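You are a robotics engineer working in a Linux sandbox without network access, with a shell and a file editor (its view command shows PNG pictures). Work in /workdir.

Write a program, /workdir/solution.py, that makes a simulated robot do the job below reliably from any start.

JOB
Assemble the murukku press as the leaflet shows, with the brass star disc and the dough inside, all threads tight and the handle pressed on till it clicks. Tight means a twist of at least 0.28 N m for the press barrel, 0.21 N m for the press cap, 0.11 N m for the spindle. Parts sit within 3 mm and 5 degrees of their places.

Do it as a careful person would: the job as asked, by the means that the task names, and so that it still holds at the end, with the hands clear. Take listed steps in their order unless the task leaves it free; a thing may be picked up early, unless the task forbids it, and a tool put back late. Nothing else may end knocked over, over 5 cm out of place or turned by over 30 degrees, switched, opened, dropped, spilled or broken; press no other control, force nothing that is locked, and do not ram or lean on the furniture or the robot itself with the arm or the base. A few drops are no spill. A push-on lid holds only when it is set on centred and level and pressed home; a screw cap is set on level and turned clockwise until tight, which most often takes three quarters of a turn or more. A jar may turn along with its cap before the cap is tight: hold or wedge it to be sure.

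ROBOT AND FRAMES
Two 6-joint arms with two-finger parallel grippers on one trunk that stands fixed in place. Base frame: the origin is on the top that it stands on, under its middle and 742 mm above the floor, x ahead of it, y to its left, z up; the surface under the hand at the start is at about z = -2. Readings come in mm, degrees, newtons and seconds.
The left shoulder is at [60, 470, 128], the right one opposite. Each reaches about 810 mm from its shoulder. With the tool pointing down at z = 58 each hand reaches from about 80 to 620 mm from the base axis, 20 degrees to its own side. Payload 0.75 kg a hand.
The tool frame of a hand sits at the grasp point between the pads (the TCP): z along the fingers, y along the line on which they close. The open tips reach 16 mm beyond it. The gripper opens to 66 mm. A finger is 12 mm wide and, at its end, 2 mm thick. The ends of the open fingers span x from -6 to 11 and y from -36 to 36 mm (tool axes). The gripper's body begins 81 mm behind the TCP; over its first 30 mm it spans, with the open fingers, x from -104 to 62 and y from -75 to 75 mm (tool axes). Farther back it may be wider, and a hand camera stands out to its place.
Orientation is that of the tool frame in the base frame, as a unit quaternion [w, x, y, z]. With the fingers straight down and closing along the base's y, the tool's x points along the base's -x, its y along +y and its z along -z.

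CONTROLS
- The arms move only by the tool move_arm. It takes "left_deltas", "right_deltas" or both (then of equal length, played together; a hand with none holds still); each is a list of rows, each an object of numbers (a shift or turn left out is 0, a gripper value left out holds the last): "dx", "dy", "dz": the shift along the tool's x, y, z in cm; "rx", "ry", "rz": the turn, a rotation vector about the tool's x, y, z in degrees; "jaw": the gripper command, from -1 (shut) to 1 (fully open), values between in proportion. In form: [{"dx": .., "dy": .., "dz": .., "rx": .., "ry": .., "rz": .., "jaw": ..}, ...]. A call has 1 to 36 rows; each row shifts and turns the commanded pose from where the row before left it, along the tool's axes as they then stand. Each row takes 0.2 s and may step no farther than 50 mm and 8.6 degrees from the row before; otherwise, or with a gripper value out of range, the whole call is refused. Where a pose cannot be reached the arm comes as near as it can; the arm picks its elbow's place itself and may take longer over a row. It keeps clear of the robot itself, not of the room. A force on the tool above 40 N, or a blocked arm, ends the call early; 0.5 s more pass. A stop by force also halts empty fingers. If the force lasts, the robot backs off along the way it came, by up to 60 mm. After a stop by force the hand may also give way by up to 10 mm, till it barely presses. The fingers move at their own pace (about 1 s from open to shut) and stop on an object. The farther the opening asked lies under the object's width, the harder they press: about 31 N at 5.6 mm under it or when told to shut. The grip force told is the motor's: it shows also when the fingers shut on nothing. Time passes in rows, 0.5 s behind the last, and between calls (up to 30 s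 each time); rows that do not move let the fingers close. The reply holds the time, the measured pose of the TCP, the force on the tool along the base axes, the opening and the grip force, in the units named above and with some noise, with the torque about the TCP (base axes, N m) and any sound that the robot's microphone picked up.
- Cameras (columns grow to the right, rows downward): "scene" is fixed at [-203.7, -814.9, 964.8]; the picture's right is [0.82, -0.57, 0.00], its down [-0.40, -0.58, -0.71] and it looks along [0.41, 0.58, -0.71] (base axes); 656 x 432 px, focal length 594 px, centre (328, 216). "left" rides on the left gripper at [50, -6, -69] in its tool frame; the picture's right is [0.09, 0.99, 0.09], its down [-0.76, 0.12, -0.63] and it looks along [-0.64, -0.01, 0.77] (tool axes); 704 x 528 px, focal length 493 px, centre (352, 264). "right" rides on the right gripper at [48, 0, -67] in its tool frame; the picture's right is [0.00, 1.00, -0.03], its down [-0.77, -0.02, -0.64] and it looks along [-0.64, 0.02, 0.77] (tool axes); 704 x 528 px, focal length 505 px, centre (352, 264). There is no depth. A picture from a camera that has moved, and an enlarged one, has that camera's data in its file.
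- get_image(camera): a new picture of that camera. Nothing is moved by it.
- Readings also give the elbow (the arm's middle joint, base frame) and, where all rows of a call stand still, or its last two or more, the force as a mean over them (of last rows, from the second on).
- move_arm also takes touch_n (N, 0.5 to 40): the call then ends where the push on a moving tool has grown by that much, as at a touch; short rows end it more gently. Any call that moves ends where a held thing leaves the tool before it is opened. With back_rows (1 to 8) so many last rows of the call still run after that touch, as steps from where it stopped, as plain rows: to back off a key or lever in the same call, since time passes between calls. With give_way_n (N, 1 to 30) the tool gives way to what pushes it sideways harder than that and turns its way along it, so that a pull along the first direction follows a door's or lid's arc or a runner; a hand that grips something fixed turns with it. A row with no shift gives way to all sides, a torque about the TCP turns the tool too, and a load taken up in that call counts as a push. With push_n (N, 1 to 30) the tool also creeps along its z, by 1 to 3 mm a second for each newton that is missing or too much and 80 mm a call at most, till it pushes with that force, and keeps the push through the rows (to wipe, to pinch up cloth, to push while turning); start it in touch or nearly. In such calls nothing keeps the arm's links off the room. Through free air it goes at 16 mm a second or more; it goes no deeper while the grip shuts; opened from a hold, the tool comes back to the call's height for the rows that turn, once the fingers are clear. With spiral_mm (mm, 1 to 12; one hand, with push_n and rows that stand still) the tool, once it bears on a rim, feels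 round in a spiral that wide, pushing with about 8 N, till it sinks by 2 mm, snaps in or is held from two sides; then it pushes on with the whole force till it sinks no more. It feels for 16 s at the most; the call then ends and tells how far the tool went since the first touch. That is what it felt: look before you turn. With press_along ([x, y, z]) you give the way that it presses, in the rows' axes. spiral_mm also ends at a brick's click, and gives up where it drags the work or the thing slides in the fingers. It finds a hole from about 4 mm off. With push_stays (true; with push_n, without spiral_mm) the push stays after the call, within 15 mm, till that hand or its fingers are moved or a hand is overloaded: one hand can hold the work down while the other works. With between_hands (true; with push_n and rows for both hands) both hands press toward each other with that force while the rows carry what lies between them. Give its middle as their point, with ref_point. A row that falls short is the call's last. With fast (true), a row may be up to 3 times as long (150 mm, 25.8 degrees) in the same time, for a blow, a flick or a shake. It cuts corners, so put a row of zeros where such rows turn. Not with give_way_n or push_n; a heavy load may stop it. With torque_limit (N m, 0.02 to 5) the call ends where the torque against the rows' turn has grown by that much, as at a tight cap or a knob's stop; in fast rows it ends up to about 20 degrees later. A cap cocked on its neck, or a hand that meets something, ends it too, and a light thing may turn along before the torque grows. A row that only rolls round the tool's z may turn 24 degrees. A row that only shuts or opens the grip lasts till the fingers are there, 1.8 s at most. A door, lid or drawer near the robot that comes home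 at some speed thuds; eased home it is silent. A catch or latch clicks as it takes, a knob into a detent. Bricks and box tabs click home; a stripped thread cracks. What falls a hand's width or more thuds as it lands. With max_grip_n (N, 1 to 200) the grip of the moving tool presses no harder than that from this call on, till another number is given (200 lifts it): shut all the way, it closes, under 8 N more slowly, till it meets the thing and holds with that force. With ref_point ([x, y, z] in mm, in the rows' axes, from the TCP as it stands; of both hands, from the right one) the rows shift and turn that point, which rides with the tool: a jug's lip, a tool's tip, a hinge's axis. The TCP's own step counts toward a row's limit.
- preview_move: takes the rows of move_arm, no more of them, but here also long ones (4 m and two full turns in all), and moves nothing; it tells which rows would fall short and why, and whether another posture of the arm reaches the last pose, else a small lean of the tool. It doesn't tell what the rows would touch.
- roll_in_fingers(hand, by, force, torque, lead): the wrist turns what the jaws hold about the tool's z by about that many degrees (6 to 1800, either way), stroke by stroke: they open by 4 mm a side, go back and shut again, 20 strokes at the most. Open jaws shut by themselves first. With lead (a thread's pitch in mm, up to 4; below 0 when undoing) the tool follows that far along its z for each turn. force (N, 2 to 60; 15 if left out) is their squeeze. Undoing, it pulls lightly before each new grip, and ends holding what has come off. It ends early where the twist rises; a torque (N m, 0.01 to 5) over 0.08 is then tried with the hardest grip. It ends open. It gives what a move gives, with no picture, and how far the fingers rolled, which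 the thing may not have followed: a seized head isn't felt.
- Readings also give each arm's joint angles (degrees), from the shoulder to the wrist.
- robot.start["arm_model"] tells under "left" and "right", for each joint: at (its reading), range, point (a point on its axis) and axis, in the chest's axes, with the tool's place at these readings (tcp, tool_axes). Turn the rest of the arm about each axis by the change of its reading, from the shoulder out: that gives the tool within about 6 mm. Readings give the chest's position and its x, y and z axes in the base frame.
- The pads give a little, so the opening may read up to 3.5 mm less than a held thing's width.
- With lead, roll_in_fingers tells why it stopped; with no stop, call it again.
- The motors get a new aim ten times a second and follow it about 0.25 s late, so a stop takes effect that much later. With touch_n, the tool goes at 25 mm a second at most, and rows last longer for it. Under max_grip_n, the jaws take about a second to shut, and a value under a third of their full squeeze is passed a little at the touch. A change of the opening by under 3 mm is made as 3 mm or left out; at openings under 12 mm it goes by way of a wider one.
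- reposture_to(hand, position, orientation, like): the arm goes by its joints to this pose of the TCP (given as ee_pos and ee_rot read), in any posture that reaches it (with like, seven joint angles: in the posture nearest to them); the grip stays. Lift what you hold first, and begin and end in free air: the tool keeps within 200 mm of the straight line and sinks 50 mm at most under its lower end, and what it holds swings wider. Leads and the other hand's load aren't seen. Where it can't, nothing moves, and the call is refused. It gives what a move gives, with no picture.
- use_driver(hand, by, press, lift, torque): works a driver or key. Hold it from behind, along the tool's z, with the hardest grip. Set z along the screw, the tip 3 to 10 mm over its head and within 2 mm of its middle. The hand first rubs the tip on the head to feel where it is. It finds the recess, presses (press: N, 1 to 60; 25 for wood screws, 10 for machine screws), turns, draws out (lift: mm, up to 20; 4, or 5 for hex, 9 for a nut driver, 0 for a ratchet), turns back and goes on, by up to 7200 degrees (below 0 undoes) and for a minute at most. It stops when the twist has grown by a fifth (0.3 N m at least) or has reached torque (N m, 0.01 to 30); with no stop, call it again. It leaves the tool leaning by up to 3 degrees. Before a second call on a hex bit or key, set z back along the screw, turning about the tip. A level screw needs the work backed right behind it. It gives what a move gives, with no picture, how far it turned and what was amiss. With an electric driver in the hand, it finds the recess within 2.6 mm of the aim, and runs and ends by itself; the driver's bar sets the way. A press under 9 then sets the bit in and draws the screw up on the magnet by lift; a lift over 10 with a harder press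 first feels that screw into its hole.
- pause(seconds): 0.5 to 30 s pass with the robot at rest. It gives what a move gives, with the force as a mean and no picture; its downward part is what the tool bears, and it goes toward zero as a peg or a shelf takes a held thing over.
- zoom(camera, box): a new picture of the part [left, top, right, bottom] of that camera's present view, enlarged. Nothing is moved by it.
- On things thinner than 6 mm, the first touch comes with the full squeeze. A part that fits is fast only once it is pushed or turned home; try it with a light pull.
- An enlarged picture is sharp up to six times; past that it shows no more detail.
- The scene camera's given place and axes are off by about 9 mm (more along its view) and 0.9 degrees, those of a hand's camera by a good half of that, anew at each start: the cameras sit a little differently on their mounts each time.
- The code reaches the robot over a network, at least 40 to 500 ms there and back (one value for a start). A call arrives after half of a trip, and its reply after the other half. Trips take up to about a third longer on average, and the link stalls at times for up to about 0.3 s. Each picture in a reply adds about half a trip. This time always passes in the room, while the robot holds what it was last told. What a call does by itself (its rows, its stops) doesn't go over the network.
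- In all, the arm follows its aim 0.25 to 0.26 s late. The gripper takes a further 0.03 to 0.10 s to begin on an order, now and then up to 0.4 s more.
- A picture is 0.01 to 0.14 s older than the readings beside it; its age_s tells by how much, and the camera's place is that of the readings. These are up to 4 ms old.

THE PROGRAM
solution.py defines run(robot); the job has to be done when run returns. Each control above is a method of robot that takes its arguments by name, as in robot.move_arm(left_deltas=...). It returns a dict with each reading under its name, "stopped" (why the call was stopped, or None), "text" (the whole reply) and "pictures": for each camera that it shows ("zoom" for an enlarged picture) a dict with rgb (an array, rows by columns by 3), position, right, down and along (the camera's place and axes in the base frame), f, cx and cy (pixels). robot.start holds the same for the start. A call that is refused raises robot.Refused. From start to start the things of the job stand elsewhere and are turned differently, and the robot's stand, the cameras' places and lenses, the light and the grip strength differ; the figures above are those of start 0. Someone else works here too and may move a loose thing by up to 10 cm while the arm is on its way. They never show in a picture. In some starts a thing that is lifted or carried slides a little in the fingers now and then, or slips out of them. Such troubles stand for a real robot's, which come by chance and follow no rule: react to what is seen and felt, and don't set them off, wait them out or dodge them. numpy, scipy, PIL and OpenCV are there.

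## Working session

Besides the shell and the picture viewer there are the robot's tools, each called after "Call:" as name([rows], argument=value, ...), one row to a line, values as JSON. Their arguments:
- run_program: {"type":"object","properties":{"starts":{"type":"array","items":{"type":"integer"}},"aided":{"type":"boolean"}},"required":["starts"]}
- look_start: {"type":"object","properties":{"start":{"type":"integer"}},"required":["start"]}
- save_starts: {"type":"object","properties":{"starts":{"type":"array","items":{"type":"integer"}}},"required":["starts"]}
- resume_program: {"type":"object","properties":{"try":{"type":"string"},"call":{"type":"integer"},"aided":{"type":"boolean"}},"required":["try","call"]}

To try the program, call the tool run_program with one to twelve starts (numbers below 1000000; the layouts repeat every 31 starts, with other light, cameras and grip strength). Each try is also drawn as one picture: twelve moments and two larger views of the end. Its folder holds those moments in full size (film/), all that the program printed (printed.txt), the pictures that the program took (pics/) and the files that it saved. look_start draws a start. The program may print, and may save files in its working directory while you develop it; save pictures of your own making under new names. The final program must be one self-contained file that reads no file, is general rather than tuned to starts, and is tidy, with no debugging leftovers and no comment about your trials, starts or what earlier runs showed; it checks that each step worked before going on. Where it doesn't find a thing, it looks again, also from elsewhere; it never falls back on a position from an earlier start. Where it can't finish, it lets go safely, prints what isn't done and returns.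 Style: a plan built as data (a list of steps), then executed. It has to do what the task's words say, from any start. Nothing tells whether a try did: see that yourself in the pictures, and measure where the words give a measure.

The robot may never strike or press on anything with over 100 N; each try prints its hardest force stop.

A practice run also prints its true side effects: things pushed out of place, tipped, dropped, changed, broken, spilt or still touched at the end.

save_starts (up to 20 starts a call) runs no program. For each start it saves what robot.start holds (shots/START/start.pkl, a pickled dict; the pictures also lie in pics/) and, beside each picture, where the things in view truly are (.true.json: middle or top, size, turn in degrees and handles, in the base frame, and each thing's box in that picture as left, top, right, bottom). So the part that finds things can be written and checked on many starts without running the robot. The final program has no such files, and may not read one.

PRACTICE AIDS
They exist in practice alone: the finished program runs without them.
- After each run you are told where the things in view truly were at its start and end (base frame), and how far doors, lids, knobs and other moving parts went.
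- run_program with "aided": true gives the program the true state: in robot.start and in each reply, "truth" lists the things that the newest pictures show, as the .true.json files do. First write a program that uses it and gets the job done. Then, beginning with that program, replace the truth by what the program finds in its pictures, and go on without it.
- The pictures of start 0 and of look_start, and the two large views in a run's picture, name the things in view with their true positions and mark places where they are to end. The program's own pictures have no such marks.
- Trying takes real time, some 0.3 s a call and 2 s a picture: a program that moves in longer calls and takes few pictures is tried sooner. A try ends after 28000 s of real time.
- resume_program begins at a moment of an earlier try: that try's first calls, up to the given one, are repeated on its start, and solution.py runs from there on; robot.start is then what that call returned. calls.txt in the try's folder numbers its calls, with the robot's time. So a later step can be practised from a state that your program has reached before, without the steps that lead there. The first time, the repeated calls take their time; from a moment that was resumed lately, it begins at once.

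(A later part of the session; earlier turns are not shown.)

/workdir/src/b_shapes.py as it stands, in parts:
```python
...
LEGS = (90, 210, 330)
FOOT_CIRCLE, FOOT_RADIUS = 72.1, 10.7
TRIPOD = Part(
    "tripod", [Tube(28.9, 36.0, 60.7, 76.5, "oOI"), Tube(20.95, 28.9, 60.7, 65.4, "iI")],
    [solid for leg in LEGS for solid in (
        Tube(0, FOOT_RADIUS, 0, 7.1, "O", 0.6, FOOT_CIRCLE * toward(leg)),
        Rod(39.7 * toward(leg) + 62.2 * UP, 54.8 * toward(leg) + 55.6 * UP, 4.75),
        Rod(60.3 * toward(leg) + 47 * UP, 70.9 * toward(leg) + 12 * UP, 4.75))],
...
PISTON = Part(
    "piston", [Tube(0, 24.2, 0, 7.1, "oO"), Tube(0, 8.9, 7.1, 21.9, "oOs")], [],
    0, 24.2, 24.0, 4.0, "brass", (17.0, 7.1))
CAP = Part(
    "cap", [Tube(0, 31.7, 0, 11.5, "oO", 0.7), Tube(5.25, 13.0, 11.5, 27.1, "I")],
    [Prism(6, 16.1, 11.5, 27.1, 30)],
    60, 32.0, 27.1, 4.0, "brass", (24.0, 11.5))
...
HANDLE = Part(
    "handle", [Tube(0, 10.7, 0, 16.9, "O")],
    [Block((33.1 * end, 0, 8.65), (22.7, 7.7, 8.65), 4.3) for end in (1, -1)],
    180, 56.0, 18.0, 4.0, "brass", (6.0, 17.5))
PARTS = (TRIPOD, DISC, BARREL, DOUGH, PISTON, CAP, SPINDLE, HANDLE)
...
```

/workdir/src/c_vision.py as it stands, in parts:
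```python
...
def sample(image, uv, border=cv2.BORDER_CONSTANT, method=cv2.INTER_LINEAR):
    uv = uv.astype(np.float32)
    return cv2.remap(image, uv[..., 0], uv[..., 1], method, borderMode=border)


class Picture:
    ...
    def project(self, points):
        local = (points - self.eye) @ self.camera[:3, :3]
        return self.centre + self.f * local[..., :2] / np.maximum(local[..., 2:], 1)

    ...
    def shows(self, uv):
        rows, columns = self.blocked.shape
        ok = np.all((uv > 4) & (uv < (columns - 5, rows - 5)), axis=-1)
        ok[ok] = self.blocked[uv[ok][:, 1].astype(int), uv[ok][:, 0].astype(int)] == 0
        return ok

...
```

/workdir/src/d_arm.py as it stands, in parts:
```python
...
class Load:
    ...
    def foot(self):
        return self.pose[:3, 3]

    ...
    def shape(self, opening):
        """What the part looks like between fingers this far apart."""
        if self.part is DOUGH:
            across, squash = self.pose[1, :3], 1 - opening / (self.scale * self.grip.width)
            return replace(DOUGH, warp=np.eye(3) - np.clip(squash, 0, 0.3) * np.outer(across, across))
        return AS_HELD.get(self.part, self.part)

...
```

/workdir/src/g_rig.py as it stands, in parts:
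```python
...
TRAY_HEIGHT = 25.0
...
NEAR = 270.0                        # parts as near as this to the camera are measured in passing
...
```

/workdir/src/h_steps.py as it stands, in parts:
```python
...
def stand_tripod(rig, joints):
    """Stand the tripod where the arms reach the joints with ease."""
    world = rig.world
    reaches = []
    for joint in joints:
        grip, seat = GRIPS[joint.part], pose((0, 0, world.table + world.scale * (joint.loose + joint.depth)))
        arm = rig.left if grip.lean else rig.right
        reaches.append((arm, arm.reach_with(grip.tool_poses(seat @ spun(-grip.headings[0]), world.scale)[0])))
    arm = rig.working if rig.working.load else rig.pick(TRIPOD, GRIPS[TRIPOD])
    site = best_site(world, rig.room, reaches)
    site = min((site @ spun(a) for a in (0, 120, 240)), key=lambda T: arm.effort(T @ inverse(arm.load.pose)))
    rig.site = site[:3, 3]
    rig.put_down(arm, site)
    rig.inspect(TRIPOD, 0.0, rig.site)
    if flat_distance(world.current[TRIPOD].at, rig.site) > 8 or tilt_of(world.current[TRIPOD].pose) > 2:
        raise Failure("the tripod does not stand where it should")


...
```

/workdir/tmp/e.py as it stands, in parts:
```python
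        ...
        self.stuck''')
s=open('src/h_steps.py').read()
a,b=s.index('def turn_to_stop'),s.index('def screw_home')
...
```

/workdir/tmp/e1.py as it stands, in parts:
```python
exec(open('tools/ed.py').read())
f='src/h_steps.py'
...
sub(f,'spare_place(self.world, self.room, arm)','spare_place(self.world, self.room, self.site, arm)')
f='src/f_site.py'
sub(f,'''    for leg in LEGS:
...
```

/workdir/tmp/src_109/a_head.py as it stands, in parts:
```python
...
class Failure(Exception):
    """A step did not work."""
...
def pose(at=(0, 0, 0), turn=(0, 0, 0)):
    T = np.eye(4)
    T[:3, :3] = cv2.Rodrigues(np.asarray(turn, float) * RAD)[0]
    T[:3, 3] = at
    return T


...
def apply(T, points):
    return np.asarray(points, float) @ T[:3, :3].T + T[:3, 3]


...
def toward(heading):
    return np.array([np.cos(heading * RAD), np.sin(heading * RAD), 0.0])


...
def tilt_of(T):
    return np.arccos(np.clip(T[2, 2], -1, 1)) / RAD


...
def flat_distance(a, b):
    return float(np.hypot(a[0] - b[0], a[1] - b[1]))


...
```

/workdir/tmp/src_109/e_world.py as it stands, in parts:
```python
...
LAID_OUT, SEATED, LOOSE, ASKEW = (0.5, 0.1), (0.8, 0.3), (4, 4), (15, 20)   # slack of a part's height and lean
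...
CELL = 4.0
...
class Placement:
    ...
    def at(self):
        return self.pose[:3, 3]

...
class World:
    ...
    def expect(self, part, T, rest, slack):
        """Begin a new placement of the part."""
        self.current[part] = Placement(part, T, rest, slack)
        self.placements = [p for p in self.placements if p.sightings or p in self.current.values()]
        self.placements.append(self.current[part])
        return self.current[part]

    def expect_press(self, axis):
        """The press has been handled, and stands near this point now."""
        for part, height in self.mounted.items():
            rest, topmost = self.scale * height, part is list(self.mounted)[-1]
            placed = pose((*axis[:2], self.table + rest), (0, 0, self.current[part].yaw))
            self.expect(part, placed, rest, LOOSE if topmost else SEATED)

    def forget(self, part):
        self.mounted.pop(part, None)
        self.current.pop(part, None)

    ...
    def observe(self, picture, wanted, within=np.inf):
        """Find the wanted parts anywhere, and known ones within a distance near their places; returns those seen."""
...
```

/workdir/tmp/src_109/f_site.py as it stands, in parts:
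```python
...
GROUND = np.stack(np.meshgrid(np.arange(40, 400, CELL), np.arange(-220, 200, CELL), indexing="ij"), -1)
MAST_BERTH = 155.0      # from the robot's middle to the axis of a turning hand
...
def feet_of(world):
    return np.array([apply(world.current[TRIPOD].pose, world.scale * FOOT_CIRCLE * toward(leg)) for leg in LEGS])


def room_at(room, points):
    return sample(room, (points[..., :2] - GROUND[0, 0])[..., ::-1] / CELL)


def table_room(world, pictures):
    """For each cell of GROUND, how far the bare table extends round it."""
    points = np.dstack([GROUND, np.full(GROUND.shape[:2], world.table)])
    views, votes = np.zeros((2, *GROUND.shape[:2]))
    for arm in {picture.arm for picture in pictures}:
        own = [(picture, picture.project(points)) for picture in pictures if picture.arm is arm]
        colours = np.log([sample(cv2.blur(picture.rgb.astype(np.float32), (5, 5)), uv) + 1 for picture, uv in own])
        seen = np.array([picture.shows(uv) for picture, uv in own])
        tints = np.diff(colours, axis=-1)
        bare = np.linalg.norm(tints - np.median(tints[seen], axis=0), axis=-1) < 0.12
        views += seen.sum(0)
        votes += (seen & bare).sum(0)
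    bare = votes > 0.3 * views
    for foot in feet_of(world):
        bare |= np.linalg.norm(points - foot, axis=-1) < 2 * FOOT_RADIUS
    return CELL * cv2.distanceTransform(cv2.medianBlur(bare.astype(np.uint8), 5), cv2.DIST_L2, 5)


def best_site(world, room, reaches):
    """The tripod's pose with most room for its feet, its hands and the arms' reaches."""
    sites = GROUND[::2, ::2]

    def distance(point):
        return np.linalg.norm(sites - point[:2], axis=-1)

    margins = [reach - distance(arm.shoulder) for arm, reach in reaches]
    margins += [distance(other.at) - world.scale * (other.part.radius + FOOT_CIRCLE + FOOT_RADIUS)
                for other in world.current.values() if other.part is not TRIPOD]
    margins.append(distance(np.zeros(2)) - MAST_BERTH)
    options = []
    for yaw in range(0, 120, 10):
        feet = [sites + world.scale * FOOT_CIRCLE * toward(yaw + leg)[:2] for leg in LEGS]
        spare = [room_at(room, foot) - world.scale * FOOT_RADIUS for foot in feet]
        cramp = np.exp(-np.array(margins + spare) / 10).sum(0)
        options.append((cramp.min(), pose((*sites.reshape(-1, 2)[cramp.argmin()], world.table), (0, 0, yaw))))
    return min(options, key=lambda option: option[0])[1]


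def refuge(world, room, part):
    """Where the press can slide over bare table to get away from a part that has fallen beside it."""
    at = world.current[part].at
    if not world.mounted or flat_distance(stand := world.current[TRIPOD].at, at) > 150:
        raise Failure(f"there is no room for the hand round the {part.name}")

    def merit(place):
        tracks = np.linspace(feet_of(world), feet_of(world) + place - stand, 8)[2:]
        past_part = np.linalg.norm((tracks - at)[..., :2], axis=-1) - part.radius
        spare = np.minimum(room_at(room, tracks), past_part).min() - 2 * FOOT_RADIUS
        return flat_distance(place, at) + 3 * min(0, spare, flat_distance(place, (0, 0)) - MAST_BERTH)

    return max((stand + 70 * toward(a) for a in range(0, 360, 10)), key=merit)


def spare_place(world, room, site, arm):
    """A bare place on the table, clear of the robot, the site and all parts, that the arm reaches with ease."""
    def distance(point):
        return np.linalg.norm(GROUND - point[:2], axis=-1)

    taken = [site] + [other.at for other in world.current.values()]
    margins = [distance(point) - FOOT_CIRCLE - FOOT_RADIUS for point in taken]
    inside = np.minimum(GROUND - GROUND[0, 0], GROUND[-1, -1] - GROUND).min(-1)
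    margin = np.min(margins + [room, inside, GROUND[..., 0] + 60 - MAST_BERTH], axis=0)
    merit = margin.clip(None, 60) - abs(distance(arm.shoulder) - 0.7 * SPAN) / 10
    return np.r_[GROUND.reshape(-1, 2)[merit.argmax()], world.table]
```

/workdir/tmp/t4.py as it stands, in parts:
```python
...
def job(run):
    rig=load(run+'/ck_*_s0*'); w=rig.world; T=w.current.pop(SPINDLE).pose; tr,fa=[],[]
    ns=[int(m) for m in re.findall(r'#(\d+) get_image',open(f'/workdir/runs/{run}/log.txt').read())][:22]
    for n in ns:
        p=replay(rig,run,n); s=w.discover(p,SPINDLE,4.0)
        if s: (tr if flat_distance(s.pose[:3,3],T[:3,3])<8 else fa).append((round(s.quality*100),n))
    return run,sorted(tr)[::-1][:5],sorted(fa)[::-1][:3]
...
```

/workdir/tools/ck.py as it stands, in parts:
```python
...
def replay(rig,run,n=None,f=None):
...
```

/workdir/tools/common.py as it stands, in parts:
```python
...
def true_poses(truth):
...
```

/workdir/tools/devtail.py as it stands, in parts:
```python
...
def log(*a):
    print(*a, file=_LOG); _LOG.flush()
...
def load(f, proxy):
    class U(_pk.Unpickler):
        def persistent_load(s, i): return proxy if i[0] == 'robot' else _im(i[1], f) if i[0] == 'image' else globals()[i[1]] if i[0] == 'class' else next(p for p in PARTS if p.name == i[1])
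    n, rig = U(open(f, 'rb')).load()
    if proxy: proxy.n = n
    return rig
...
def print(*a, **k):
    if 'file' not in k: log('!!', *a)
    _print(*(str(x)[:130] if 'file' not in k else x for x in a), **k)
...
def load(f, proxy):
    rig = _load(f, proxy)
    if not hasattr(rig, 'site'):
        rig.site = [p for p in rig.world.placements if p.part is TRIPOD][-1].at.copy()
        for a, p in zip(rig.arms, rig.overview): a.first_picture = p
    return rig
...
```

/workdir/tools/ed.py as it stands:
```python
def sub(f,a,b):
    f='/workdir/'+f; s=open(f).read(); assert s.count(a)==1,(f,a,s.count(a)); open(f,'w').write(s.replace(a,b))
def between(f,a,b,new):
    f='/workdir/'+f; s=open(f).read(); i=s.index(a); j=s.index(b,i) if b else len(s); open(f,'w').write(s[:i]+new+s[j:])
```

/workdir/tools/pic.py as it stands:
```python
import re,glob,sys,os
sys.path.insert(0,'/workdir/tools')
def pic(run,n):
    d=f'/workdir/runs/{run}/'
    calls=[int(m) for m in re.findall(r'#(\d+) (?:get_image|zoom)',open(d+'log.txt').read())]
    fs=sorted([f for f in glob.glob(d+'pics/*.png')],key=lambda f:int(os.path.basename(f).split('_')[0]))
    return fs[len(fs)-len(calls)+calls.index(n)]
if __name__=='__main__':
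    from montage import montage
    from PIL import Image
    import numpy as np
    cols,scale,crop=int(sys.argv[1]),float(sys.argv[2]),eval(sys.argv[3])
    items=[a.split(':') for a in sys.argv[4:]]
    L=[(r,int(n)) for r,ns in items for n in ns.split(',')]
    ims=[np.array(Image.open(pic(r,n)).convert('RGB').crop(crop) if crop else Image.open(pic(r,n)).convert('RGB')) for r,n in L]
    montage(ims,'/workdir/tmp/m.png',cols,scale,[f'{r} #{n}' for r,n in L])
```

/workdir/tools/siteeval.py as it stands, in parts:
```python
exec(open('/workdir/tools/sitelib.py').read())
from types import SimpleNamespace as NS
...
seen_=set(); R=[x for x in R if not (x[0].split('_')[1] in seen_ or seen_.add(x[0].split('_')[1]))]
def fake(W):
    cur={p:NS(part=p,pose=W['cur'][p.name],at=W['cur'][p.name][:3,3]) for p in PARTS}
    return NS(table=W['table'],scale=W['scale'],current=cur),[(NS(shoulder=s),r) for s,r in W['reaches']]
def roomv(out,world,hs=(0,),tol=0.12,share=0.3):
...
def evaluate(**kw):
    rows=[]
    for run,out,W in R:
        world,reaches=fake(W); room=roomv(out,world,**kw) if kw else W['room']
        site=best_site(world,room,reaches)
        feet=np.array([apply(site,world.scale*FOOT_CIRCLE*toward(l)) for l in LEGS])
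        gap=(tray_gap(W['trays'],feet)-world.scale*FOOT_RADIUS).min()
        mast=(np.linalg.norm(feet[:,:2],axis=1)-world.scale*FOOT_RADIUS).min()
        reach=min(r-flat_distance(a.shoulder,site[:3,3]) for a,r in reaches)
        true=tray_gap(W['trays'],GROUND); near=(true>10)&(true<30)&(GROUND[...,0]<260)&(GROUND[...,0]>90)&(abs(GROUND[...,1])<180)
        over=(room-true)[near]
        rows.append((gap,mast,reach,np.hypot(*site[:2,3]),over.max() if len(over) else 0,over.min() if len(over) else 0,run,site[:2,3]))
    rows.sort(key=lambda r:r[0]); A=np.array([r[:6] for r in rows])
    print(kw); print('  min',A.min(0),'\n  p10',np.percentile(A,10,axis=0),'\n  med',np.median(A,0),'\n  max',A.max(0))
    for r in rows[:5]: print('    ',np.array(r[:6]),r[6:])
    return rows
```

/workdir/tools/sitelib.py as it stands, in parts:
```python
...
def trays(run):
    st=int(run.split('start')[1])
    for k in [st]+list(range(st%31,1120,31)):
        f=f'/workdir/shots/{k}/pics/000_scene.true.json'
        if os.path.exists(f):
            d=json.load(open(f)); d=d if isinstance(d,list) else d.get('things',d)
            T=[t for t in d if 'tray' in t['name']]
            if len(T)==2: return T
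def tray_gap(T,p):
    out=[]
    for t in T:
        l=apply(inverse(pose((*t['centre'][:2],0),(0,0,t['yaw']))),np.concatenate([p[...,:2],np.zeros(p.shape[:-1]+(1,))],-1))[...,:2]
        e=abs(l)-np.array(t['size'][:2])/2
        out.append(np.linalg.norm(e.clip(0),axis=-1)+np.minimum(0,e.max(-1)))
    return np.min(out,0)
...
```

```bash
cd /workdir && cat > tmp/t.py <<'E'
exec(open('/workdir/tools/siteeval.py').read())
for kw in (dict(hs=(6,),share=0.4),dict(hs=(6,),share=0.35)):
    rows=evaluate(**kw); print([float(round(r[0],1)) for r in rows[:14]])
ims=[]
for run,out,W in [x for x in R if int(x[0].split('start')[1])%31 in (12,21)]:
    world,reaches=fake(W); room=roomv(out,world,hs=(6,),share=0.4); site=best_site(world,room,reaches)
    im=np.zeros(room.shape+(3,),np.uint8); im[room>0]=200; im[(tray_gap(W['trays'],GROUND)<0)&(room>0)]=(0,0,255); im[(tray_gap(W['trays'],GROUND)<0)&(room==0)]=(90,90,90)
    K=3; im=cv2.resize(im,None,fx=K,fy=K,interpolation=cv2.INTER_NEAREST)
    for leg in LEGS:
        f=apply(site,world.scale*FOOT_CIRCLE*toward(leg))
        c=((f[:2]-GROUND[0,0])/CELL*K+K/2)[::-1]; cv2.circle(im,tuple(c.astype(int)),int(11.5/CELL*K),(255,0,0),1)
    ims.append(im[::-1,::-1])
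cv2.imwrite('/workdir/tmp/m.png',np.vstack([np.hstack(ims[:4]),np.hstack(ims[4:])]))
E
python tmp/t.py
```

```text
{'hs': (6,), 'share': 0.4}
  min [  8.32  64.44  -3.8  153.1    2.18 -29.93] 
  p10 [ 36.42  84.67  -2.69 162.83   3.3  -10.07] 
  med [ 74.26 127.31   5.54 169.94   9.02  -4.6 ] 
  max [143.3  146.63  14.07 181.24  21.02   5.26]
     [  8.32  64.44  -1.04 153.1    9.26  -6.01] ('073_start136', array([128., -84.]))
     [ 10.48 122.32   2.14 155.79   2.18 -29.91] ('109_start1013', array([136., -76.]))
     [ 14.    67.11  -0.97 155.79   8.6   -6.81] ('061_start74', array([136., -76.]))
     [ 14.    66.8   -0.42 155.79   6.36  -9.67] ('102_start167', array([136., -76.]))
     [ 14.03  66.87  -1.7  155.79   8.6   -6.81] ('110_start1004', array([136., -76.]))
[8.3, 10.5, 14.0, 14.0, 14.0, 14.0, 23.7, 23.7, 37.8, 37.9, 37.9, 44.9, 45.6, 45.7]
{'hs': (6,), 'share': 0.35}
  min [  8.32  64.44  -3.8  153.1    2.26 -29.93] 
  p10 [ 36.42  84.79  -2.69 162.83   4.18  -9.29] 
  med [ 71.59 126.91   5.54 169.94   9.73  -3.96] 
  max [143.3  146.63  14.07 181.24  25.9    5.61]
     [  8.32  64.44  -1.04 153.1   10.16  -6.01] ('073_start136', array([128., -84.]))
     [ 10.48 122.32   2.14 155.79   3.04 -29.88] ('109_start1013', array([136., -76.]))
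     [ 14.    67.11  -0.97 155.79   8.6   -6.41] ('061_start74', array([136., -76.]))
     [ 14.    66.8   -0.42 155.79   6.36  -9.67] ('102_start167', array([136., -76.]))
     [ 14.03  66.87  -1.7  155.79  10.43  -6.41] ('110_start1004', array([136., -76.]))
[8.3, 10.5, 14.0, 14.0, 14.0, 14.0, 23.7, 23.7, 37.8, 37.9, 37.9, 37.9, 41.6, 44.9]
```

View /workdir/tmp/m.png

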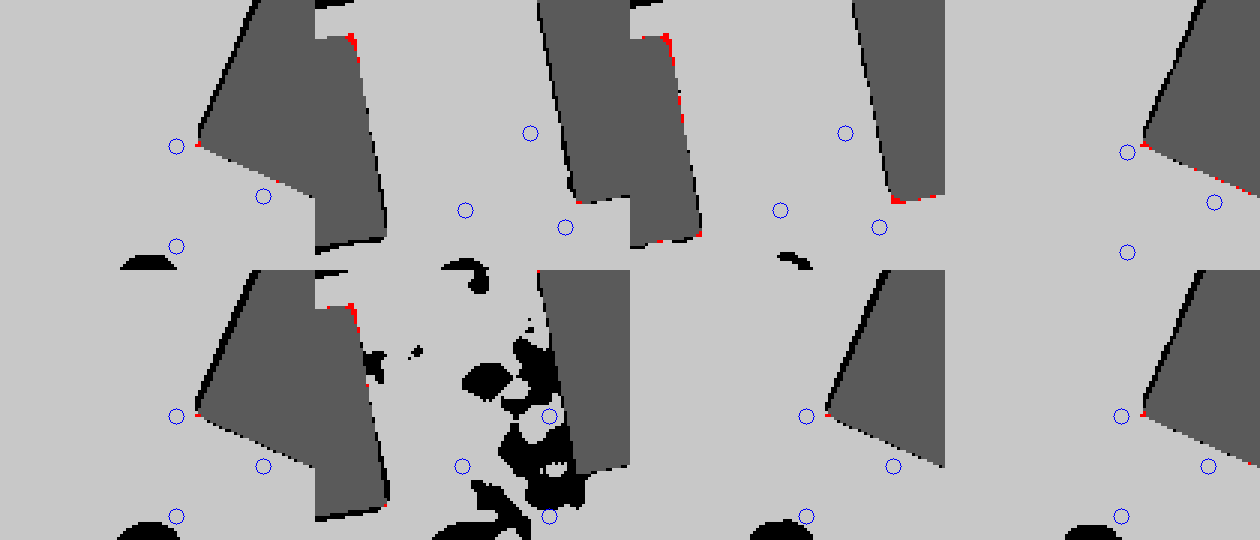

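```bash
cd /workdir && python - <<'E'
exec(open('tools/ed.py').read())
sub('src/f_site.py','np.full(GROUND.shape[:2], world.table)])','np.full(GROUND.shape[:2], world.table + TRAY_HEIGHT / 4)])')
sub('src/f_site.py','votes > 0.3 * views','votes > 0.35 * views')
sub('src/f_site.py','''        bare |= np.linalg.norm(points - foot, axis=-1) < 2 * FOOT_RADIUS
''','''        bare |= ground_distance(foot) < 2 * FOOT_RADIUS
''')
sub('src/f_site.py','''def room_at(room, points):''','''def ground_distance(point):
    return np.linalg.norm(GROUND - point[:2], axis=-1)


def room_at(room, points):''')
between('src/f_site.py','''    sites = GROUND[::2, ::2]''','''def refuge''','''    margins = [reach - ground_distance(arm.shoulder) for arm, reach in reaches]
    margins += [ground_distance(other.at) - world.scale * (other.part.radius + FOOT_CIRCLE + FOOT_RADIUS)
                for other in world.current.values() if other.part is not TRIPOD]
    margins.append(ground_distance((0, 0)) - MAST_BERTH)
    options = []
    for yaw in range(0, 120, 5):
        feet = [GROUND + world.scale * FOOT_CIRCLE * toward(yaw + leg)[:2] for leg in LEGS]
        spare = [room_at(room, foot) - world.scale * FOOT_RADIUS for foot in feet]
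        cramp = np.exp(-np.array(margins + spare) / 10).sum(0)
        options.append((cramp.min(), pose((*GROUND.reshape(-1, 2)[cramp.argmin()], world.table), (0, 0, yaw))))
    return min(options, key=lambda option: option[0])[1]


''')
sub('src/f_site.py','''    def distance(point):
        return np.linalg.norm(GROUND - point[:2], axis=-1)

    taken = [site] + [other.at for other in world.current.values()]
    margins = [distance(point)''','''    taken = [site] + [other.at for other in world.current.values()]
    margins = [ground_distance(point)''')
sub('src/f_site.py','abs(distance(arm.shoulder)','abs(ground_distance(arm.shoulder)')
sub('src/h_steps.py','''    if flat_distance(world.current[TRIPOD].at, rig.site) > 8 or tilt_of(world.current[TRIPOD].pose) > 2:
        raise Failure("the tripod does not stand where it should")
''','''    if tilt_of(world.current[TRIPOD].pose) > 2:
        highest = max(feet_of(world), key=lambda foot: foot[2])
        rig.room = np.minimum(rig.room, ground_distance(highest) - CELL, dtype=np.float32)
        raise Failure("a foot of the tripod stands on something")
    if flat_distance(world.current[TRIPOD].at, rig.site) > 8:
        raise Failure("the tripod does not stand where it should")
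''')
E
cat > tmp/t.py <<'E'
exec(open('/workdir/tools/siteeval.py').read())
t=time.time()
for kw in (dict(hs=(6,),share=0.35),dict(hs=(6,),share=0.4)):
    rows=evaluate(**kw); print([float(round(r[0],1)) for r in rows[:14]])
print(time.time()-t)
# retry simulation
for run,out,W in [x for x in R if int(x[0].split('start')[1])%31 in (12,21)]:
    world,reaches=fake(W); room=roomv(out,world,hs=(6,),share=0.35); L=[]
    for k in range(3):
        site=best_site(world,room,reaches); feet=np.array([apply(site,world.scale*FOOT_CIRCLE*toward(l)) for l in LEGS])
        gap=tray_gap(W['trays'],feet)-world.scale*FOOT_RADIUS; L.append((site[:2,3],np.sort(gap)[:2]))
        room=np.minimum(room,ground_distance(feet[gap.argmin()])-CELL,dtype=np.float32)
    print(run,L)
E
python tmp/t.py
```

```text
{'hs': (6,), 'share': 0.35}
  min [  4.15  65.47  -0.34 154.35   2.26 -29.93] 
  p10 [ 32.29  81.7    1.21 161.25   4.18  -9.29] 
  med [ 72.96 126.     5.3  169.09   9.73  -3.96] 
  max [148.82 145.01  15.65 179.11  25.9    5.61]
     [  4.15  69.32   2.05 157.78  10.43  -6.41] ('110_start1004', array([136., -80.]))
     [  4.81 117.68   1.36 159.3    3.04 -29.88] ('109_start1013', array([140., -76.]))
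     [ 10.    69.09   2.24 157.78   8.6   -6.41] ('061_start74', array([136., -80.]))
     [ 10.04  68.95   2.55 157.78   6.36  -7.49] ('109_start1066', array([136., -80.]))
     [ 10.09  68.78   2.94 157.78   6.36  -9.67] ('102_start167', array([136., -80.]))
[4.2, 4.8, 10.0, 10.0, 10.1, 10.7, 21.9, 21.9, 33.4, 33.5, 33.5, 39.8, 44.9, 47.1]
{'hs': (6,), 'share': 0.4}
  min [  4.81  65.47  -0.34 154.35   2.18 -29.93] 
  p10 [ 32.29  81.7    1.21 161.25   3.3  -10.07] 
  med [ 74.96 125.86   5.3  169.09   9.02  -4.6 ] 
  max [148.82 145.01  15.65 179.11  21.02   5.26]
     [  4.81 117.68   1.36 159.3    2.18 -29.91] ('109_start1013', array([140., -76.]))
     [ 10.    69.09   2.24 157.78   8.6   -6.81] ('061_start74', array([136., -80.]))
     [ 10.04  68.95   2.55 157.78   6.36  -7.49] ('109_start1066', array([136., -80.]))
     [ 10.07  68.85   2.05 157.78   8.6   -6.81] ('110_start1004', array([136., -80.]))
     [ 10.09  68.78   2.94 157.78   6.36  -9.67] ('102_start167', array([136., -80.]))
[4.8, 10.0, 10.0, 10.1, 10.1, 10.7, 21.9, 21.9, 33.4, 33.5, 33.5, 44.9, 45.1, 47.1]
5.540083646774292
061_start74 [(array([136., -80.]), array([10.  , 12.53])), (array([140., -76.]), array([-1.07, 29.83])), (array([128., -80.]), array([ 2.64, 31.78]))]
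061_start83 [(array([144., -80.]), array([21.91, 28.18])), (array([144., -80.]), array([ 2.37, 47.84])), (array([140., -76.]), array([15.1 , 46.51]))]
068_start114 [(array([144., -80.]), array([21.91, 28.19])), (array([148., -80.]), array([-1.56, 47.08])), (array([140., -76.]), array([15.12, 46.51]))]
073_start136 [(array([132., -80.]), array([10.66, 16.07])), (array([140., -80.]), array([ 0.43, 21.53])), (array([128., -80.]), array([ 2.49, 31.81]))]
102_start167 [(array([136., -80.]), array([10.09, 12.37])), (array([144., -76.]), array([ 5.76, 19.47])), (array([124., -84.]), array([ 4.46, 30.68]))]
109_start1013 [(array([140., -76.]), array([ 4.81, 58.89])), (array([140., -80.]), array([-3.6 , 62.31])), (array([136., -72.]), array([19.7 , 52.09]))]
109_start1066 [(array([136., -80.]), array([10.04, 12.46])), (array([144., -76.]), array([ 5.67, 19.52])), (array([124., -84.]), array([ 4.57, 30.68]))]
110_start1004 [(array([136., -80.]), array([ 4.15, 18.69])), (array([140., -80.]), array([-4.62, 28.14])), (array([128., -80.]), array([ 2.48, 31.81]))]
```

```bash
cd /workdir && cat > tmp/t.py <<'E'
exec(open('/workdir/tools/sitelib.py').read())
run='110_start1004'
for n in (85,103,121,213):
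    rig=load(run+'/ck_*_s0*'); world=rig.world
    world.forget(TRIPOD); world.mounted[TRIPOD]=0.0
    world.expect(TRIPOD,pose((136,-76,world.table),(0,0,50)),0,LOOSE); world.expect_press(np.array([136,-76,world.table]))
    p=replay(rig,run,n); print(world.observe(p,[TRIPOD],NEAR) and 1, feet_of(world).round(1).tolist(), tray_gap(trays(run),feet_of(world))-11.5)
print({p.name:v.at.round(1) for p,v in world.current.items()})
t=trays(run)[1]; print([apply(pose((*t['centre'][:2],0),(0,0,t['yaw'])),np.array([a*t['size'][0]/2,b*t['size'][1]/2,0])) for a in (1,-1) for b in (1,-1)])
E
python tmp/t.py; python tools/pic.py 2 2.0 "(60,60,360,300)" 110_start1004:85,103,121,213
```

```text
1 [[85.3, -20.1, -3.2], [122.6, -149.0, -3.3], [214.9, -52.5, 9.8]] [114.53  28.07   2.21]
1 [[79.4, -31.6, -3.2], [134.1, -154.0, -3.4], [212.1, -45.7, 9.7]] [115.34  15.56   7.28]
1 [[84.4, -27.2, -2.5], [133.2, -152.2, -3.1], [216.3, -47.9, 10.6]] [112.47  17.13   7.04]
1 [[84.7, -26.6, -2.7], [134.1, -151.3, -3.6], [216.7, -46.6, 10.2]] [112.47  16.61   8.39]
{'star disc': array([313. , 284.6,   9.6]), 'barrel': array([450.8, 284.6,   1.2]), 'dough': array([420.3, 398.8,   1.4]), 'piston': array([ 235.4, -150. ,    2.5]), 'cap': array([ 392.7, -182.4,    1. ]), 'handle': array([ 228.8, -260.2,    0.9]), 'spindle': array([ 321.1, -323.7,    1.6]), 'tripod': array([145.2, -74.8,   1.3])}
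[array([ 363.7, -393.2,    0. ]), array([ 107.91, -279.31,    0.  ]), array([ 460.09, -176.69,    0.  ]), array([204.3, -62.8,   0. ])]
```

View /workdir/tmp/m.png

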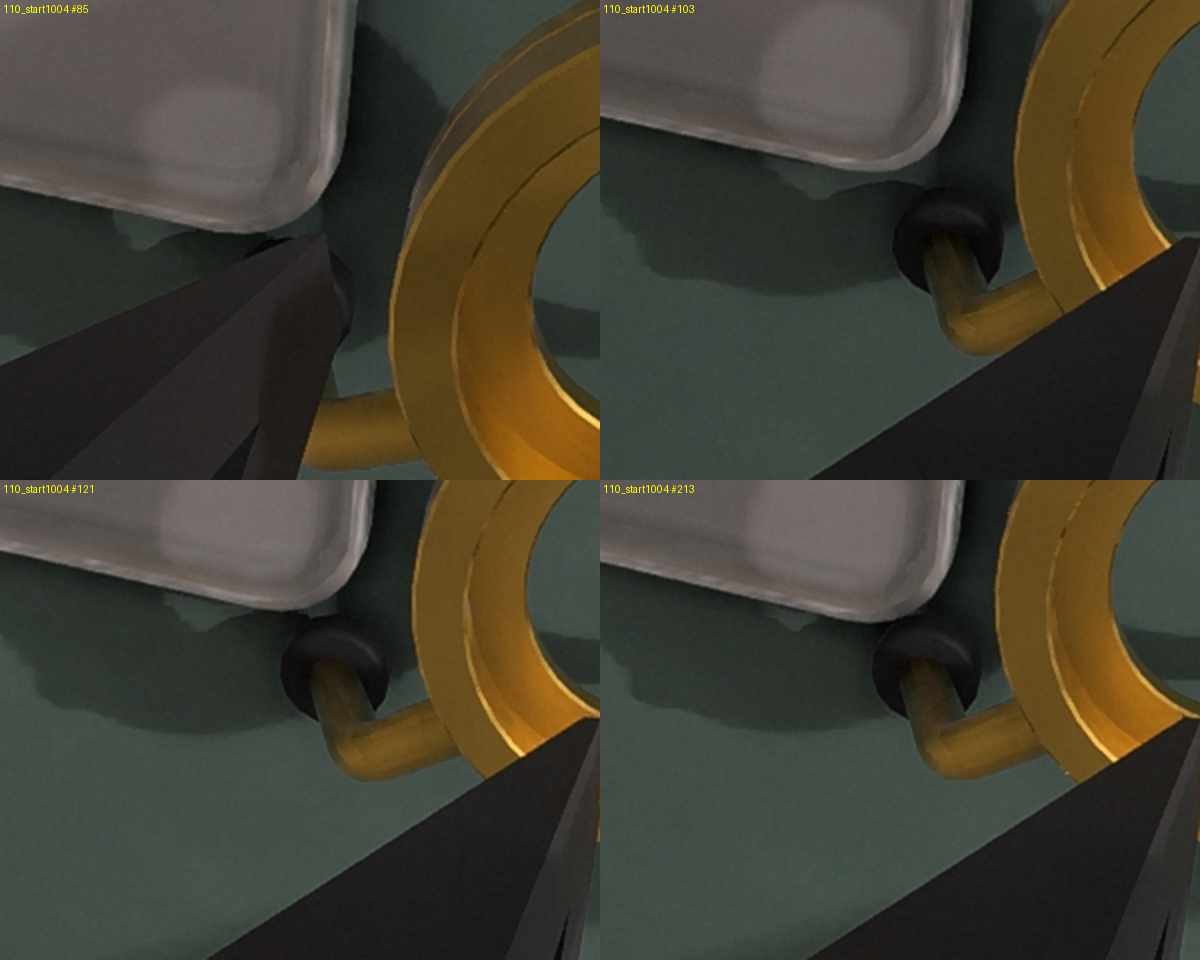

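```bash
cd /workdir && python - <<'E'
exec(open('tools/ed.py').read())
sub('src/f_site.py','spare = [room_at(room, foot) - world.scale * FOOT_RADIUS for foot in feet]','spare = [room_at(room, foot) - 2 * FOOT_RADIUS for foot in feet]')
sub('src/h_steps.py','ground_distance(highest) - CELL,','ground_distance(highest) + CELL,')
sub('tools/siteeval.py','def fake(W):','''for run,out,W in R:
    st=int(run.split('start')[1])
    for k in [st]+list(range(st%31,1120,31)):
        f=f'/workdir/shots/{k}/pics/000_scene.true.json'
        if os.path.exists(f):
            d=json.load(open(f)); tp=true_poses(d if isinstance(d,list) else d.get('things',d))
            off=[(W['cur'][p.name]-tp[p])[:2,3] for p in (PISTON,CAP,HANDLE) if p in tp]
            if off:
                for t in W['trays']: t['centre'][:2]=np.add(t['centre'][:2],np.mean(off,0))
                break
def fake(W):''')
E
cat > tmp/t.py <<'E'
exec(open('/workdir/tools/siteeval.py').read())
R=[x for x in R if int(x[0].split('start')[1])%31 in (12,21)]
_room=roomv
def roomv(out,world,k=0,sig=5,**kw):
    d=_room(out,world,**kw)
    sd=d-CELL*cv2.distanceTransform((d==0).astype(np.uint8),cv2.DIST_L2,5)
    return d-k*(cv2.GaussianBlur(sd,(0,0),sig)-sd).clip(0)
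for kw in (dict(hs=(6,),share=0.35),dict(hs=(6,),share=0.4),dict(hs=(6,),share=0.35,k=1.5),dict(hs=(6,),share=0.4,k=1.5)):
    rows=evaluate(**kw); print([float(round(r[0],1)) for r in rows[:14]])
for run,out,W in R:
    world,reaches=fake(W); room=roomv(out,world,hs=(6,),share=0.4); L=[]
    for k in range(2):
        site=best_site(world,room,reaches); feet=np.array([apply(site,world.scale*FOOT_CIRCLE*toward(l)) for l in LEGS])
        gap=tray_gap(W['trays'],feet)-world.scale*FOOT_RADIUS; L.append((site[:2,3],np.sort(gap)[:2]))
        f=feet[gap.argmin()]; g=gap.min(); 
        f=min((f+(g+2)*toward(a) for a in range(0,360,10)),key=lambda p:tray_gap(W['trays'],p))
        room=np.minimum(room,ground_distance(f)+CELL,dtype=np.float32)
    print(run,L)
E
python tmp/t.py | grep -v '^    '
```

```text
{'hs': (6,), 'share': 0.35}
  min [  3.49  65.47  -2.48 154.35   2.13 -29.88] 
  p10 [  3.92  68.    -2.1  155.36   4.68 -13.63] 
  med [  5.52  73.23   2.19 159.3    9.72  -3.96] 
  max [ 26.52 115.57   4.23 164.73  13.79  -1.46]
[3.5, 4.1, 4.4, 4.8, 6.2, 8.3, 23.1, 26.5]
{'hs': (6,), 'share': 0.4}
  min [  4.36  65.47  -1.94 153.88   1.36 -29.88] 
  p10 [  4.67  67.83  -1.84 154.21   4.45 -13.63] 
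  med [  7.01  73.19   2.15 158.54   8.66  -3.96] 
  max [ 26.52 112.16   4.23 164.73  10.85  -1.86]
[4.4, 4.8, 6.2, 6.6, 7.4, 8.3, 23.1, 26.5]
{'hs': (6,), 'share': 0.35, 'k': 1.5}
  min [  2.73  62.12  -7.01 148.05   2.13 -49.56] 
  p10 [  4.43  66.77  -6.74 148.05   2.33 -22.01] 
  med [ 10.17  73.26  -0.96 155.68   5.5   -8.  ] 
  max [ 26.52 117.68   4.23 164.73   9.9   -5.25]
[2.7, 5.2, 9.4, 10.1, 10.3, 10.4, 23.1, 26.5]
{'hs': (6,), 'share': 0.4, 'k': 1.5}
  min [  2.73  63.2   -7.01 148.05   1.36 -49.69] 
  p10 [  7.46  65.38  -6.74 148.05   1.57 -23.58] 
  med [ 10.98  71.43   1.97 155.41   4.02  -7.89] 
  max [ 26.52 117.68   4.23 164.73   7.33  -4.82]
[2.7, 9.5, 10.1, 10.3, 11.7, 15.5, 23.1, 26.5]
061_start74 [(array([136., -80.]), array([ 6.24, 13.49])), (array([124., -84.]), array([11.05, 22.68]))]
061_start83 [(array([140., -80.]), array([26.52, 26.69])), (array([144., -76.]), array([24.24, 29.69]))]
068_start114 [(array([144., -80.]), array([23.14, 25.88])), (array([144., -76.]), array([23.61, 30.96]))]
073_start136 [(array([132., -80.]), array([ 8.32, 17.88])), (array([128., -80.]), array([15.49, 17.16]))]
102_start167 [(array([140., -76.]), array([ 4.36, 18.41])), (array([120., -88.]), array([13.69, 23.83]))]
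109_start1013 [(array([136., -72.]), array([ 7.42, 64.53])), (array([136., -72.]), array([ 7.42, 64.53]))]
109_start1066 [(array([144., -76.]), array([ 4.8 , 14.48])), (array([120., -88.]), array([ 8.03, 30.06]))]
110_start1004 [(array([136., -80.]), array([ 6.61, 14.08])), (array([120., -88.]), array([13.63, 23.71]))]
```

```bash
cd /workdir && cat > tmp/t.py <<'E'
exec(open('/workdir/tools/siteeval.py').read())
rows=[]
for run,out,W in R:
    C,S=out[6]; g=tray_gap(W['trays'],GROUND); r=[]
    for k in (slice(0,14),slice(14,28)):
        t=np.diff(np.log(C[k].astype(np.float32)+1),axis=-1); s=S[k]; m=np.median(t[s],axis=0)
        d=np.linalg.norm(t-m,axis=-1)
        tb=d[s&(g>15)]; tr=d[s&(g<-5)]
        r+= [np.percentile(tb,50),np.percentile(tb,75),np.percentile(tr,10) if len(tr)>200 else np.nan,np.median(tr) if len(tr)>200 else np.nan]
    rows.append((r,run))
rows.sort(key=lambda r:-r[0][1]-r[0][5])
for r,run in rows[:10]+rows[40:43]: print(np.array(r),run)
A=np.array([r for r,_ in rows]); print(np.nanmin(A,0),np.nanmedian(A,0))
E
python tmp/t.py
```

```text
[0.05 0.07 0.23 0.26 0.13 0.15 0.17 0.19] 109_start1013
[0.02 0.03 0.14 0.18 0.02 0.17 0.04 0.16] 061_start82
[0.17 0.18 0.05 0.09 0.02 0.02 0.16 0.18] 062_start89
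[0.04 0.06 0.16 0.17 0.02 0.13 0.12 0.19] 057_start63
[0.05 0.08 0.22 0.25 0.05 0.07 0.22 0.24] 061_start83
[0.03 0.05 0.2  0.22 0.02 0.08 0.21 0.25] 061_start84
[0.03 0.05 0.15 0.26 0.02 0.08 0.1  0.19] 061_start79
[0.04 0.08 0.18 0.2  0.04 0.05 0.18 0.22] 057_start61
[0.03 0.06 0.14 0.16 0.02 0.07 0.16 0.2 ] 057_start57
[0.04 0.06 0.23 0.25 0.04 0.06 0.23 0.25] 057_start67
[0.02 0.03 0.15 0.24 0.02 0.04 0.22 0.24] 057_start69
[0.02 0.04 0.18 0.19 0.02 0.03 0.19 0.2 ] 102_start168
[0.02 0.04 0.24 0.26 0.02 0.03 0.26 0.27] 102_start165
[0.02 0.02 0.05 0.09 0.01 0.02 0.04 0.15] [0.02 0.04 0.18 0.21 0.02 0.03 0.19 0.22]
```

```bash
cd /workdir && cat > tmp/t.py <<'E'
exec(open('/workdir/tools/siteeval.py').read())
for FAR in (110,140):
  rows=[]
  for run,out,W in R:
    C,S=out[6]; g=tray_gap(W['trays'],GROUND); r=[]
    far=np.min([ground_distance(T[:3,3]) for n,T in W['cur'].items() if n!='tripod'],0)>FAR
    for k in (slice(0,14),slice(14,28)):
        t=np.diff(np.log(C[k].astype(np.float32)+1),axis=-1); s=S[k]; m=np.median(t[s&far],axis=0)
        d=np.linalg.norm(t-m,axis=-1)
        tb=d[s&(g>15)]; tr=d[s&(g<-5)]
        r+= [np.percentile(tb,50),np.percentile(tb,75),np.percentile(tr,10) if len(tr)>200 else np.nan,np.median(tr) if len(tr)>200 else np.nan]
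    rows.append((r+[far.mean(),(g[far]<0).mean()],run))
  rows.sort(key=lambda r:-r[0][1]-r[0][5])
  for r,run in rows[:7]+[x for x in rows if '89' in x[1]]: print(np.array(r),run)
  A=np.array([r for r,_ in rows]); print(np.nanmin(A,0),np.nanmedian(A,0),np.nanmax(A,0))
E
python tmp/t.py
```

```text
[0.02 0.03 0.15 0.19 0.02 0.17 0.04 0.16 0.69 0.  ] 061_start82
[0.02 0.05 0.18 0.19 0.02 0.13 0.12 0.2  0.66 0.  ] 057_start63
[0.02 0.06 0.16 0.17 0.02 0.07 0.16 0.21 0.77 0.  ] 057_start57
[0.02 0.04 0.21 0.24 0.02 0.09 0.21 0.25 0.69 0.  ] 061_start84
[0.02 0.06 0.18 0.2  0.02 0.07 0.17 0.26 0.77 0.  ] 057_start60
[0.02 0.05 0.16 0.26 0.02 0.08 0.11 0.19 0.71 0.  ] 061_start79
[0.02 0.04 0.11 0.16 0.03 0.09 0.16 0.18 0.79 0.  ] 061_start76
[0.03 0.04 0.18 0.2  0.02 0.02 0.16 0.19 0.59 0.  ] 062_start89
[0.01 0.02 0.11 0.15 0.01 0.02 0.04 0.16 0.49 0.  ] [0.02 0.04 0.19 0.22 0.02 0.03 0.2  0.23 0.73 0.  ] [0.03 0.09 0.31 0.32 0.04 0.17 0.31 0.32 0.83 0.  ]
[0.02 0.03 0.15 0.19 0.02 0.17 0.04 0.16 0.53 0.  ] 061_start82
[0.02 0.05 0.18 0.19 0.02 0.13 0.12 0.2  0.51 0.  ] 057_start63
[0.02 0.06 0.16 0.17 0.02 0.07 0.16 0.21 0.64 0.  ] 057_start57
[0.02 0.04 0.22 0.24 0.02 0.09 0.21 0.25 0.54 0.  ] 061_start84
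[0.02 0.04 0.11 0.16 0.03 0.09 0.16 0.18 0.66 0.  ] 061_start76
[0.02 0.05 0.16 0.26 0.03 0.08 0.1  0.19 0.56 0.  ] 061_start79
[0.02 0.06 0.18 0.19 0.02 0.07 0.17 0.26 0.65 0.  ] 057_start60
[0.03 0.04 0.18 0.19 0.02 0.02 0.16 0.19 0.43 0.  ] 062_start89
[0.01 0.02 0.11 0.15 0.01 0.02 0.04 0.16 0.33 0.  ] [0.02 0.04 0.19 0.22 0.02 0.03 0.2  0.23 0.59 0.  ] [0.03 0.09 0.31 0.32 0.04 0.17 0.31 0.32 0.71 0.  ]
```

```bash
cd /workdir && python - <<'E'
exec(open('tools/ed.py').read())
between('src/f_site.py','def table_room','def best_site','''def table_room(world, pictures):
    """For each cell of GROUND, how far the bare table extends round it; rounded corners count as sharp ones."""
    points = np.dstack([GROUND, np.full(GROUND.shape[:2], world.table + TRAY_HEIGHT / 4)])
    off_trays = np.min([ground_distance(world.current[part].at) for part in PARTS if part.rest], axis=0) > 120
    views, votes = np.zeros((2, *GROUND.shape[:2]))
    for arm in {picture.arm for picture in pictures}:
        own = [(picture, picture.project(points)) for picture in pictures if picture.arm is arm]
        colours = np.log([sample(cv2.blur(picture.rgb.astype(np.float32), (5, 5)), uv) + 1 for picture, uv in own])
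        seen = np.array([picture.shows(uv) for picture, uv in own])
        tints = np.diff(colours, axis=-1)
        bare = np.linalg.norm(tints - np.median(tints[seen & off_trays], axis=0), axis=-1) < 0.12
        views += seen.sum(0)
        votes += (seen & bare).sum(0)
    bare = votes > 0.4 * views
    for foot in feet_of(world):
        bare |= ground_distance(foot) < 2 * FOOT_RADIUS
    room = CELL * cv2.distanceTransform(cv2.medianBlur(bare.astype(np.uint8), 5), cv2.DIST_L2, 5)
    beside_corner = (cv2.GaussianBlur(room, (0, 0), 20 / CELL) - room).clip(0)
    return room - 1.5 * beside_corner


''')
between('tools/siteeval.py','def roomv','def evaluate','''def roomv(out,world,hs=(0,),tol=0.12,share=0.3,k=1.5):
    bare_all=True
    off_trays = np.min([ground_distance(world.current[part].at) for part in PARTS if part.rest], axis=0) > 120
    for h in hs:
        C,S=out[h]; views=votes=0
        for j in (slice(0,14),slice(14,28)):
            tints=np.diff(np.log(C[j].astype(np.float32)+1),axis=-1); seen=S[j]
            bare=np.linalg.norm(tints-np.median(tints[seen&off_trays],axis=0),axis=-1)<tol
            views=views+seen.sum(0); votes=votes+(seen&bare).sum(0)
        bare_all=bare_all&(votes>share*views)
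    bare=bare_all
    for foot in feet_of(world): bare|=np.linalg.norm(GROUND-foot[:2],axis=-1)<2*FOOT_RADIUS
    room=CELL*cv2.distanceTransform(cv2.medianBlur(bare.astype(np.uint8),5),cv2.DIST_L2,5)
    return room-k*(cv2.GaussianBlur(room,(0,0),5)-room).clip(0)
''')
E
cat > tmp/t.py <<'E'
exec(open('/workdir/tools/siteeval.py').read())
for kw in (dict(hs=(6,),share=0.4),dict(hs=(6,),share=0.4,k=2),dict(hs=(6,),share=0.4,tol=0.1),dict(hs=(6,),share=0.35,tol=0.1)):
    rows=evaluate(**kw); print([float(round(r[0],1)) for r in rows[:14]])
E
python tmp/t.py; grep -n "^CELL" src/*.py
```

```text
{'hs': (6,), 'share': 0.4}
  min [  9.49  63.2   -7.01 148.05  -1.65 -40.58] 
  p10 [ 30.03  85.19   0.29 164.54   0.89 -20.35] 
  med [ 76.58 123.76   5.97 169.94   5.17 -13.68] 
  max [146.23 145.01  15.65 179.11  17.15  -1.37]
     [  9.49  69.05  -1.19 156.46   6.36 -11.77] ('061_start74', array([132., -84.]))
     [  9.95  70.41  -2.48 159.3    6.1  -11.64] ('110_start1004', array([140., -76.]))
     [ 10.06  71.49  -7.01 148.05   2.18 -11.96] ('109_start1066', array([116., -92.]))
     [ 10.28  71.36  -6.62 148.05   1.81 -14.29] ('102_start167', array([116., -92.]))
     [ 15.49  63.2    2.93 150.94   5.03 -10.57] ('073_start136', array([128., -80.]))
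[9.5, 10.0, 10.1, 10.3, 15.5, 24.5, 26.7, 27.9, 30.3, 31.0, 36.1, 42.9, 48.9, 49.1]
{'hs': (6,), 'share': 0.4, 'k': 2}
  min [  7.67  63.2   -7.01 148.05  -2.49 -44.81] 
  p10 [ 30.03  85.19   0.29 162.83  -0.23 -24.58] 
  med [ 76.58 123.76   6.4  169.94   4.6  -17.32] 
  max [146.23 145.01  15.65 179.11  16.46  -2.99]
     [  7.67  70.31  -3.75 148.81   4.86 -15.17] ('061_start74', array([120., -88.]))
     [  9.95  70.41  -2.48 159.3    4.61 -15.04] ('110_start1004', array([140., -76.]))
     [ 10.06  71.49  -7.01 148.05   0.68 -15.22] ('109_start1066', array([116., -92.]))
     [ 10.28  71.36  -6.62 148.05   0.33 -17.98] ('102_start167', array([116., -92.]))
     [ 15.49  63.2    2.93 150.94   3.45 -13.25] ('073_start136', array([128., -80.]))
[7.7, 10.0, 10.1, 10.3, 15.5, 24.5, 27.9, 28.0, 30.3, 31.0, 36.1, 42.9, 48.9, 49.1]
{'hs': (6,), 'share': 0.4, 'tol': 0.1}
  min [  4.1   66.56  -7.01 148.05  -2.81 -40.57] 
  p10 [ 29.63  85.74   0.29 164.54   0.43 -24.04] 
  med [ 74.05 125.86   5.82 169.94   5.13 -14.41] 
  max [146.23 145.01  15.65 179.11  14.67  -2.19]
     [  4.1   71.32  -2.48 159.3    6.13 -12.36] ('110_start1004', array([140., -76.]))
     [ 10.06  71.49  -7.01 148.05   2.17 -12.93] ('109_start1066', array([116., -92.]))
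     [ 10.21  70.34  -1.19 159.3    1.75 -14.35] ('102_start167', array([140., -76.]))
     [ 10.22  70.43  -3.17 159.3    5.64 -10.67] ('073_start136', array([140., -76.]))
     [ 11.12  66.56   2.78 154.35   5.2  -11.66] ('061_start74', array([132., -80.]))
[4.1, 10.1, 10.2, 10.2, 11.1, 24.2, 24.5, 28.0, 29.8, 30.3, 30.4, 31.0, 48.2, 49.1]
{'hs': (6,), 'share': 0.35, 'tol': 0.1}
  min [  4.1   65.47  -7.32 148.05  -1.71 -43.  ] 
  p10 [ 29.63  85.74   0.29 164.54   1.22 -19.24] 
  med [ 74.5  126.08   5.37 169.94   5.8  -13.67] 
  max [146.23 145.01  15.65 179.11  19.09  -1.57]
     [  4.1   71.32  -2.48 159.3    9.67 -10.68] ('110_start1004', array([140., -76.]))
     [  8.32  65.47   2.28 154.35   7.5  -10.92] ('073_start136', array([132., -80.]))
     [ 10.06  71.49  -7.01 148.05   2.17 -12.94] ('109_start1066', array([116., -92.]))
     [ 10.28  71.36  -6.62 148.05   1.78 -14.39] ('102_start167', array([116., -92.]))
     [ 15.11  67.19  -7.32 148.05   5.2  -11.66] ('061_start74', array([116., -92.]))
[4.1, 8.3, 10.1, 10.3, 15.1, 24.2, 24.5, 28.0, 29.8, 30.3, 30.4, 37.4, 48.2, 49.1]
src/e_world.py:8:CELL = 4.0
```

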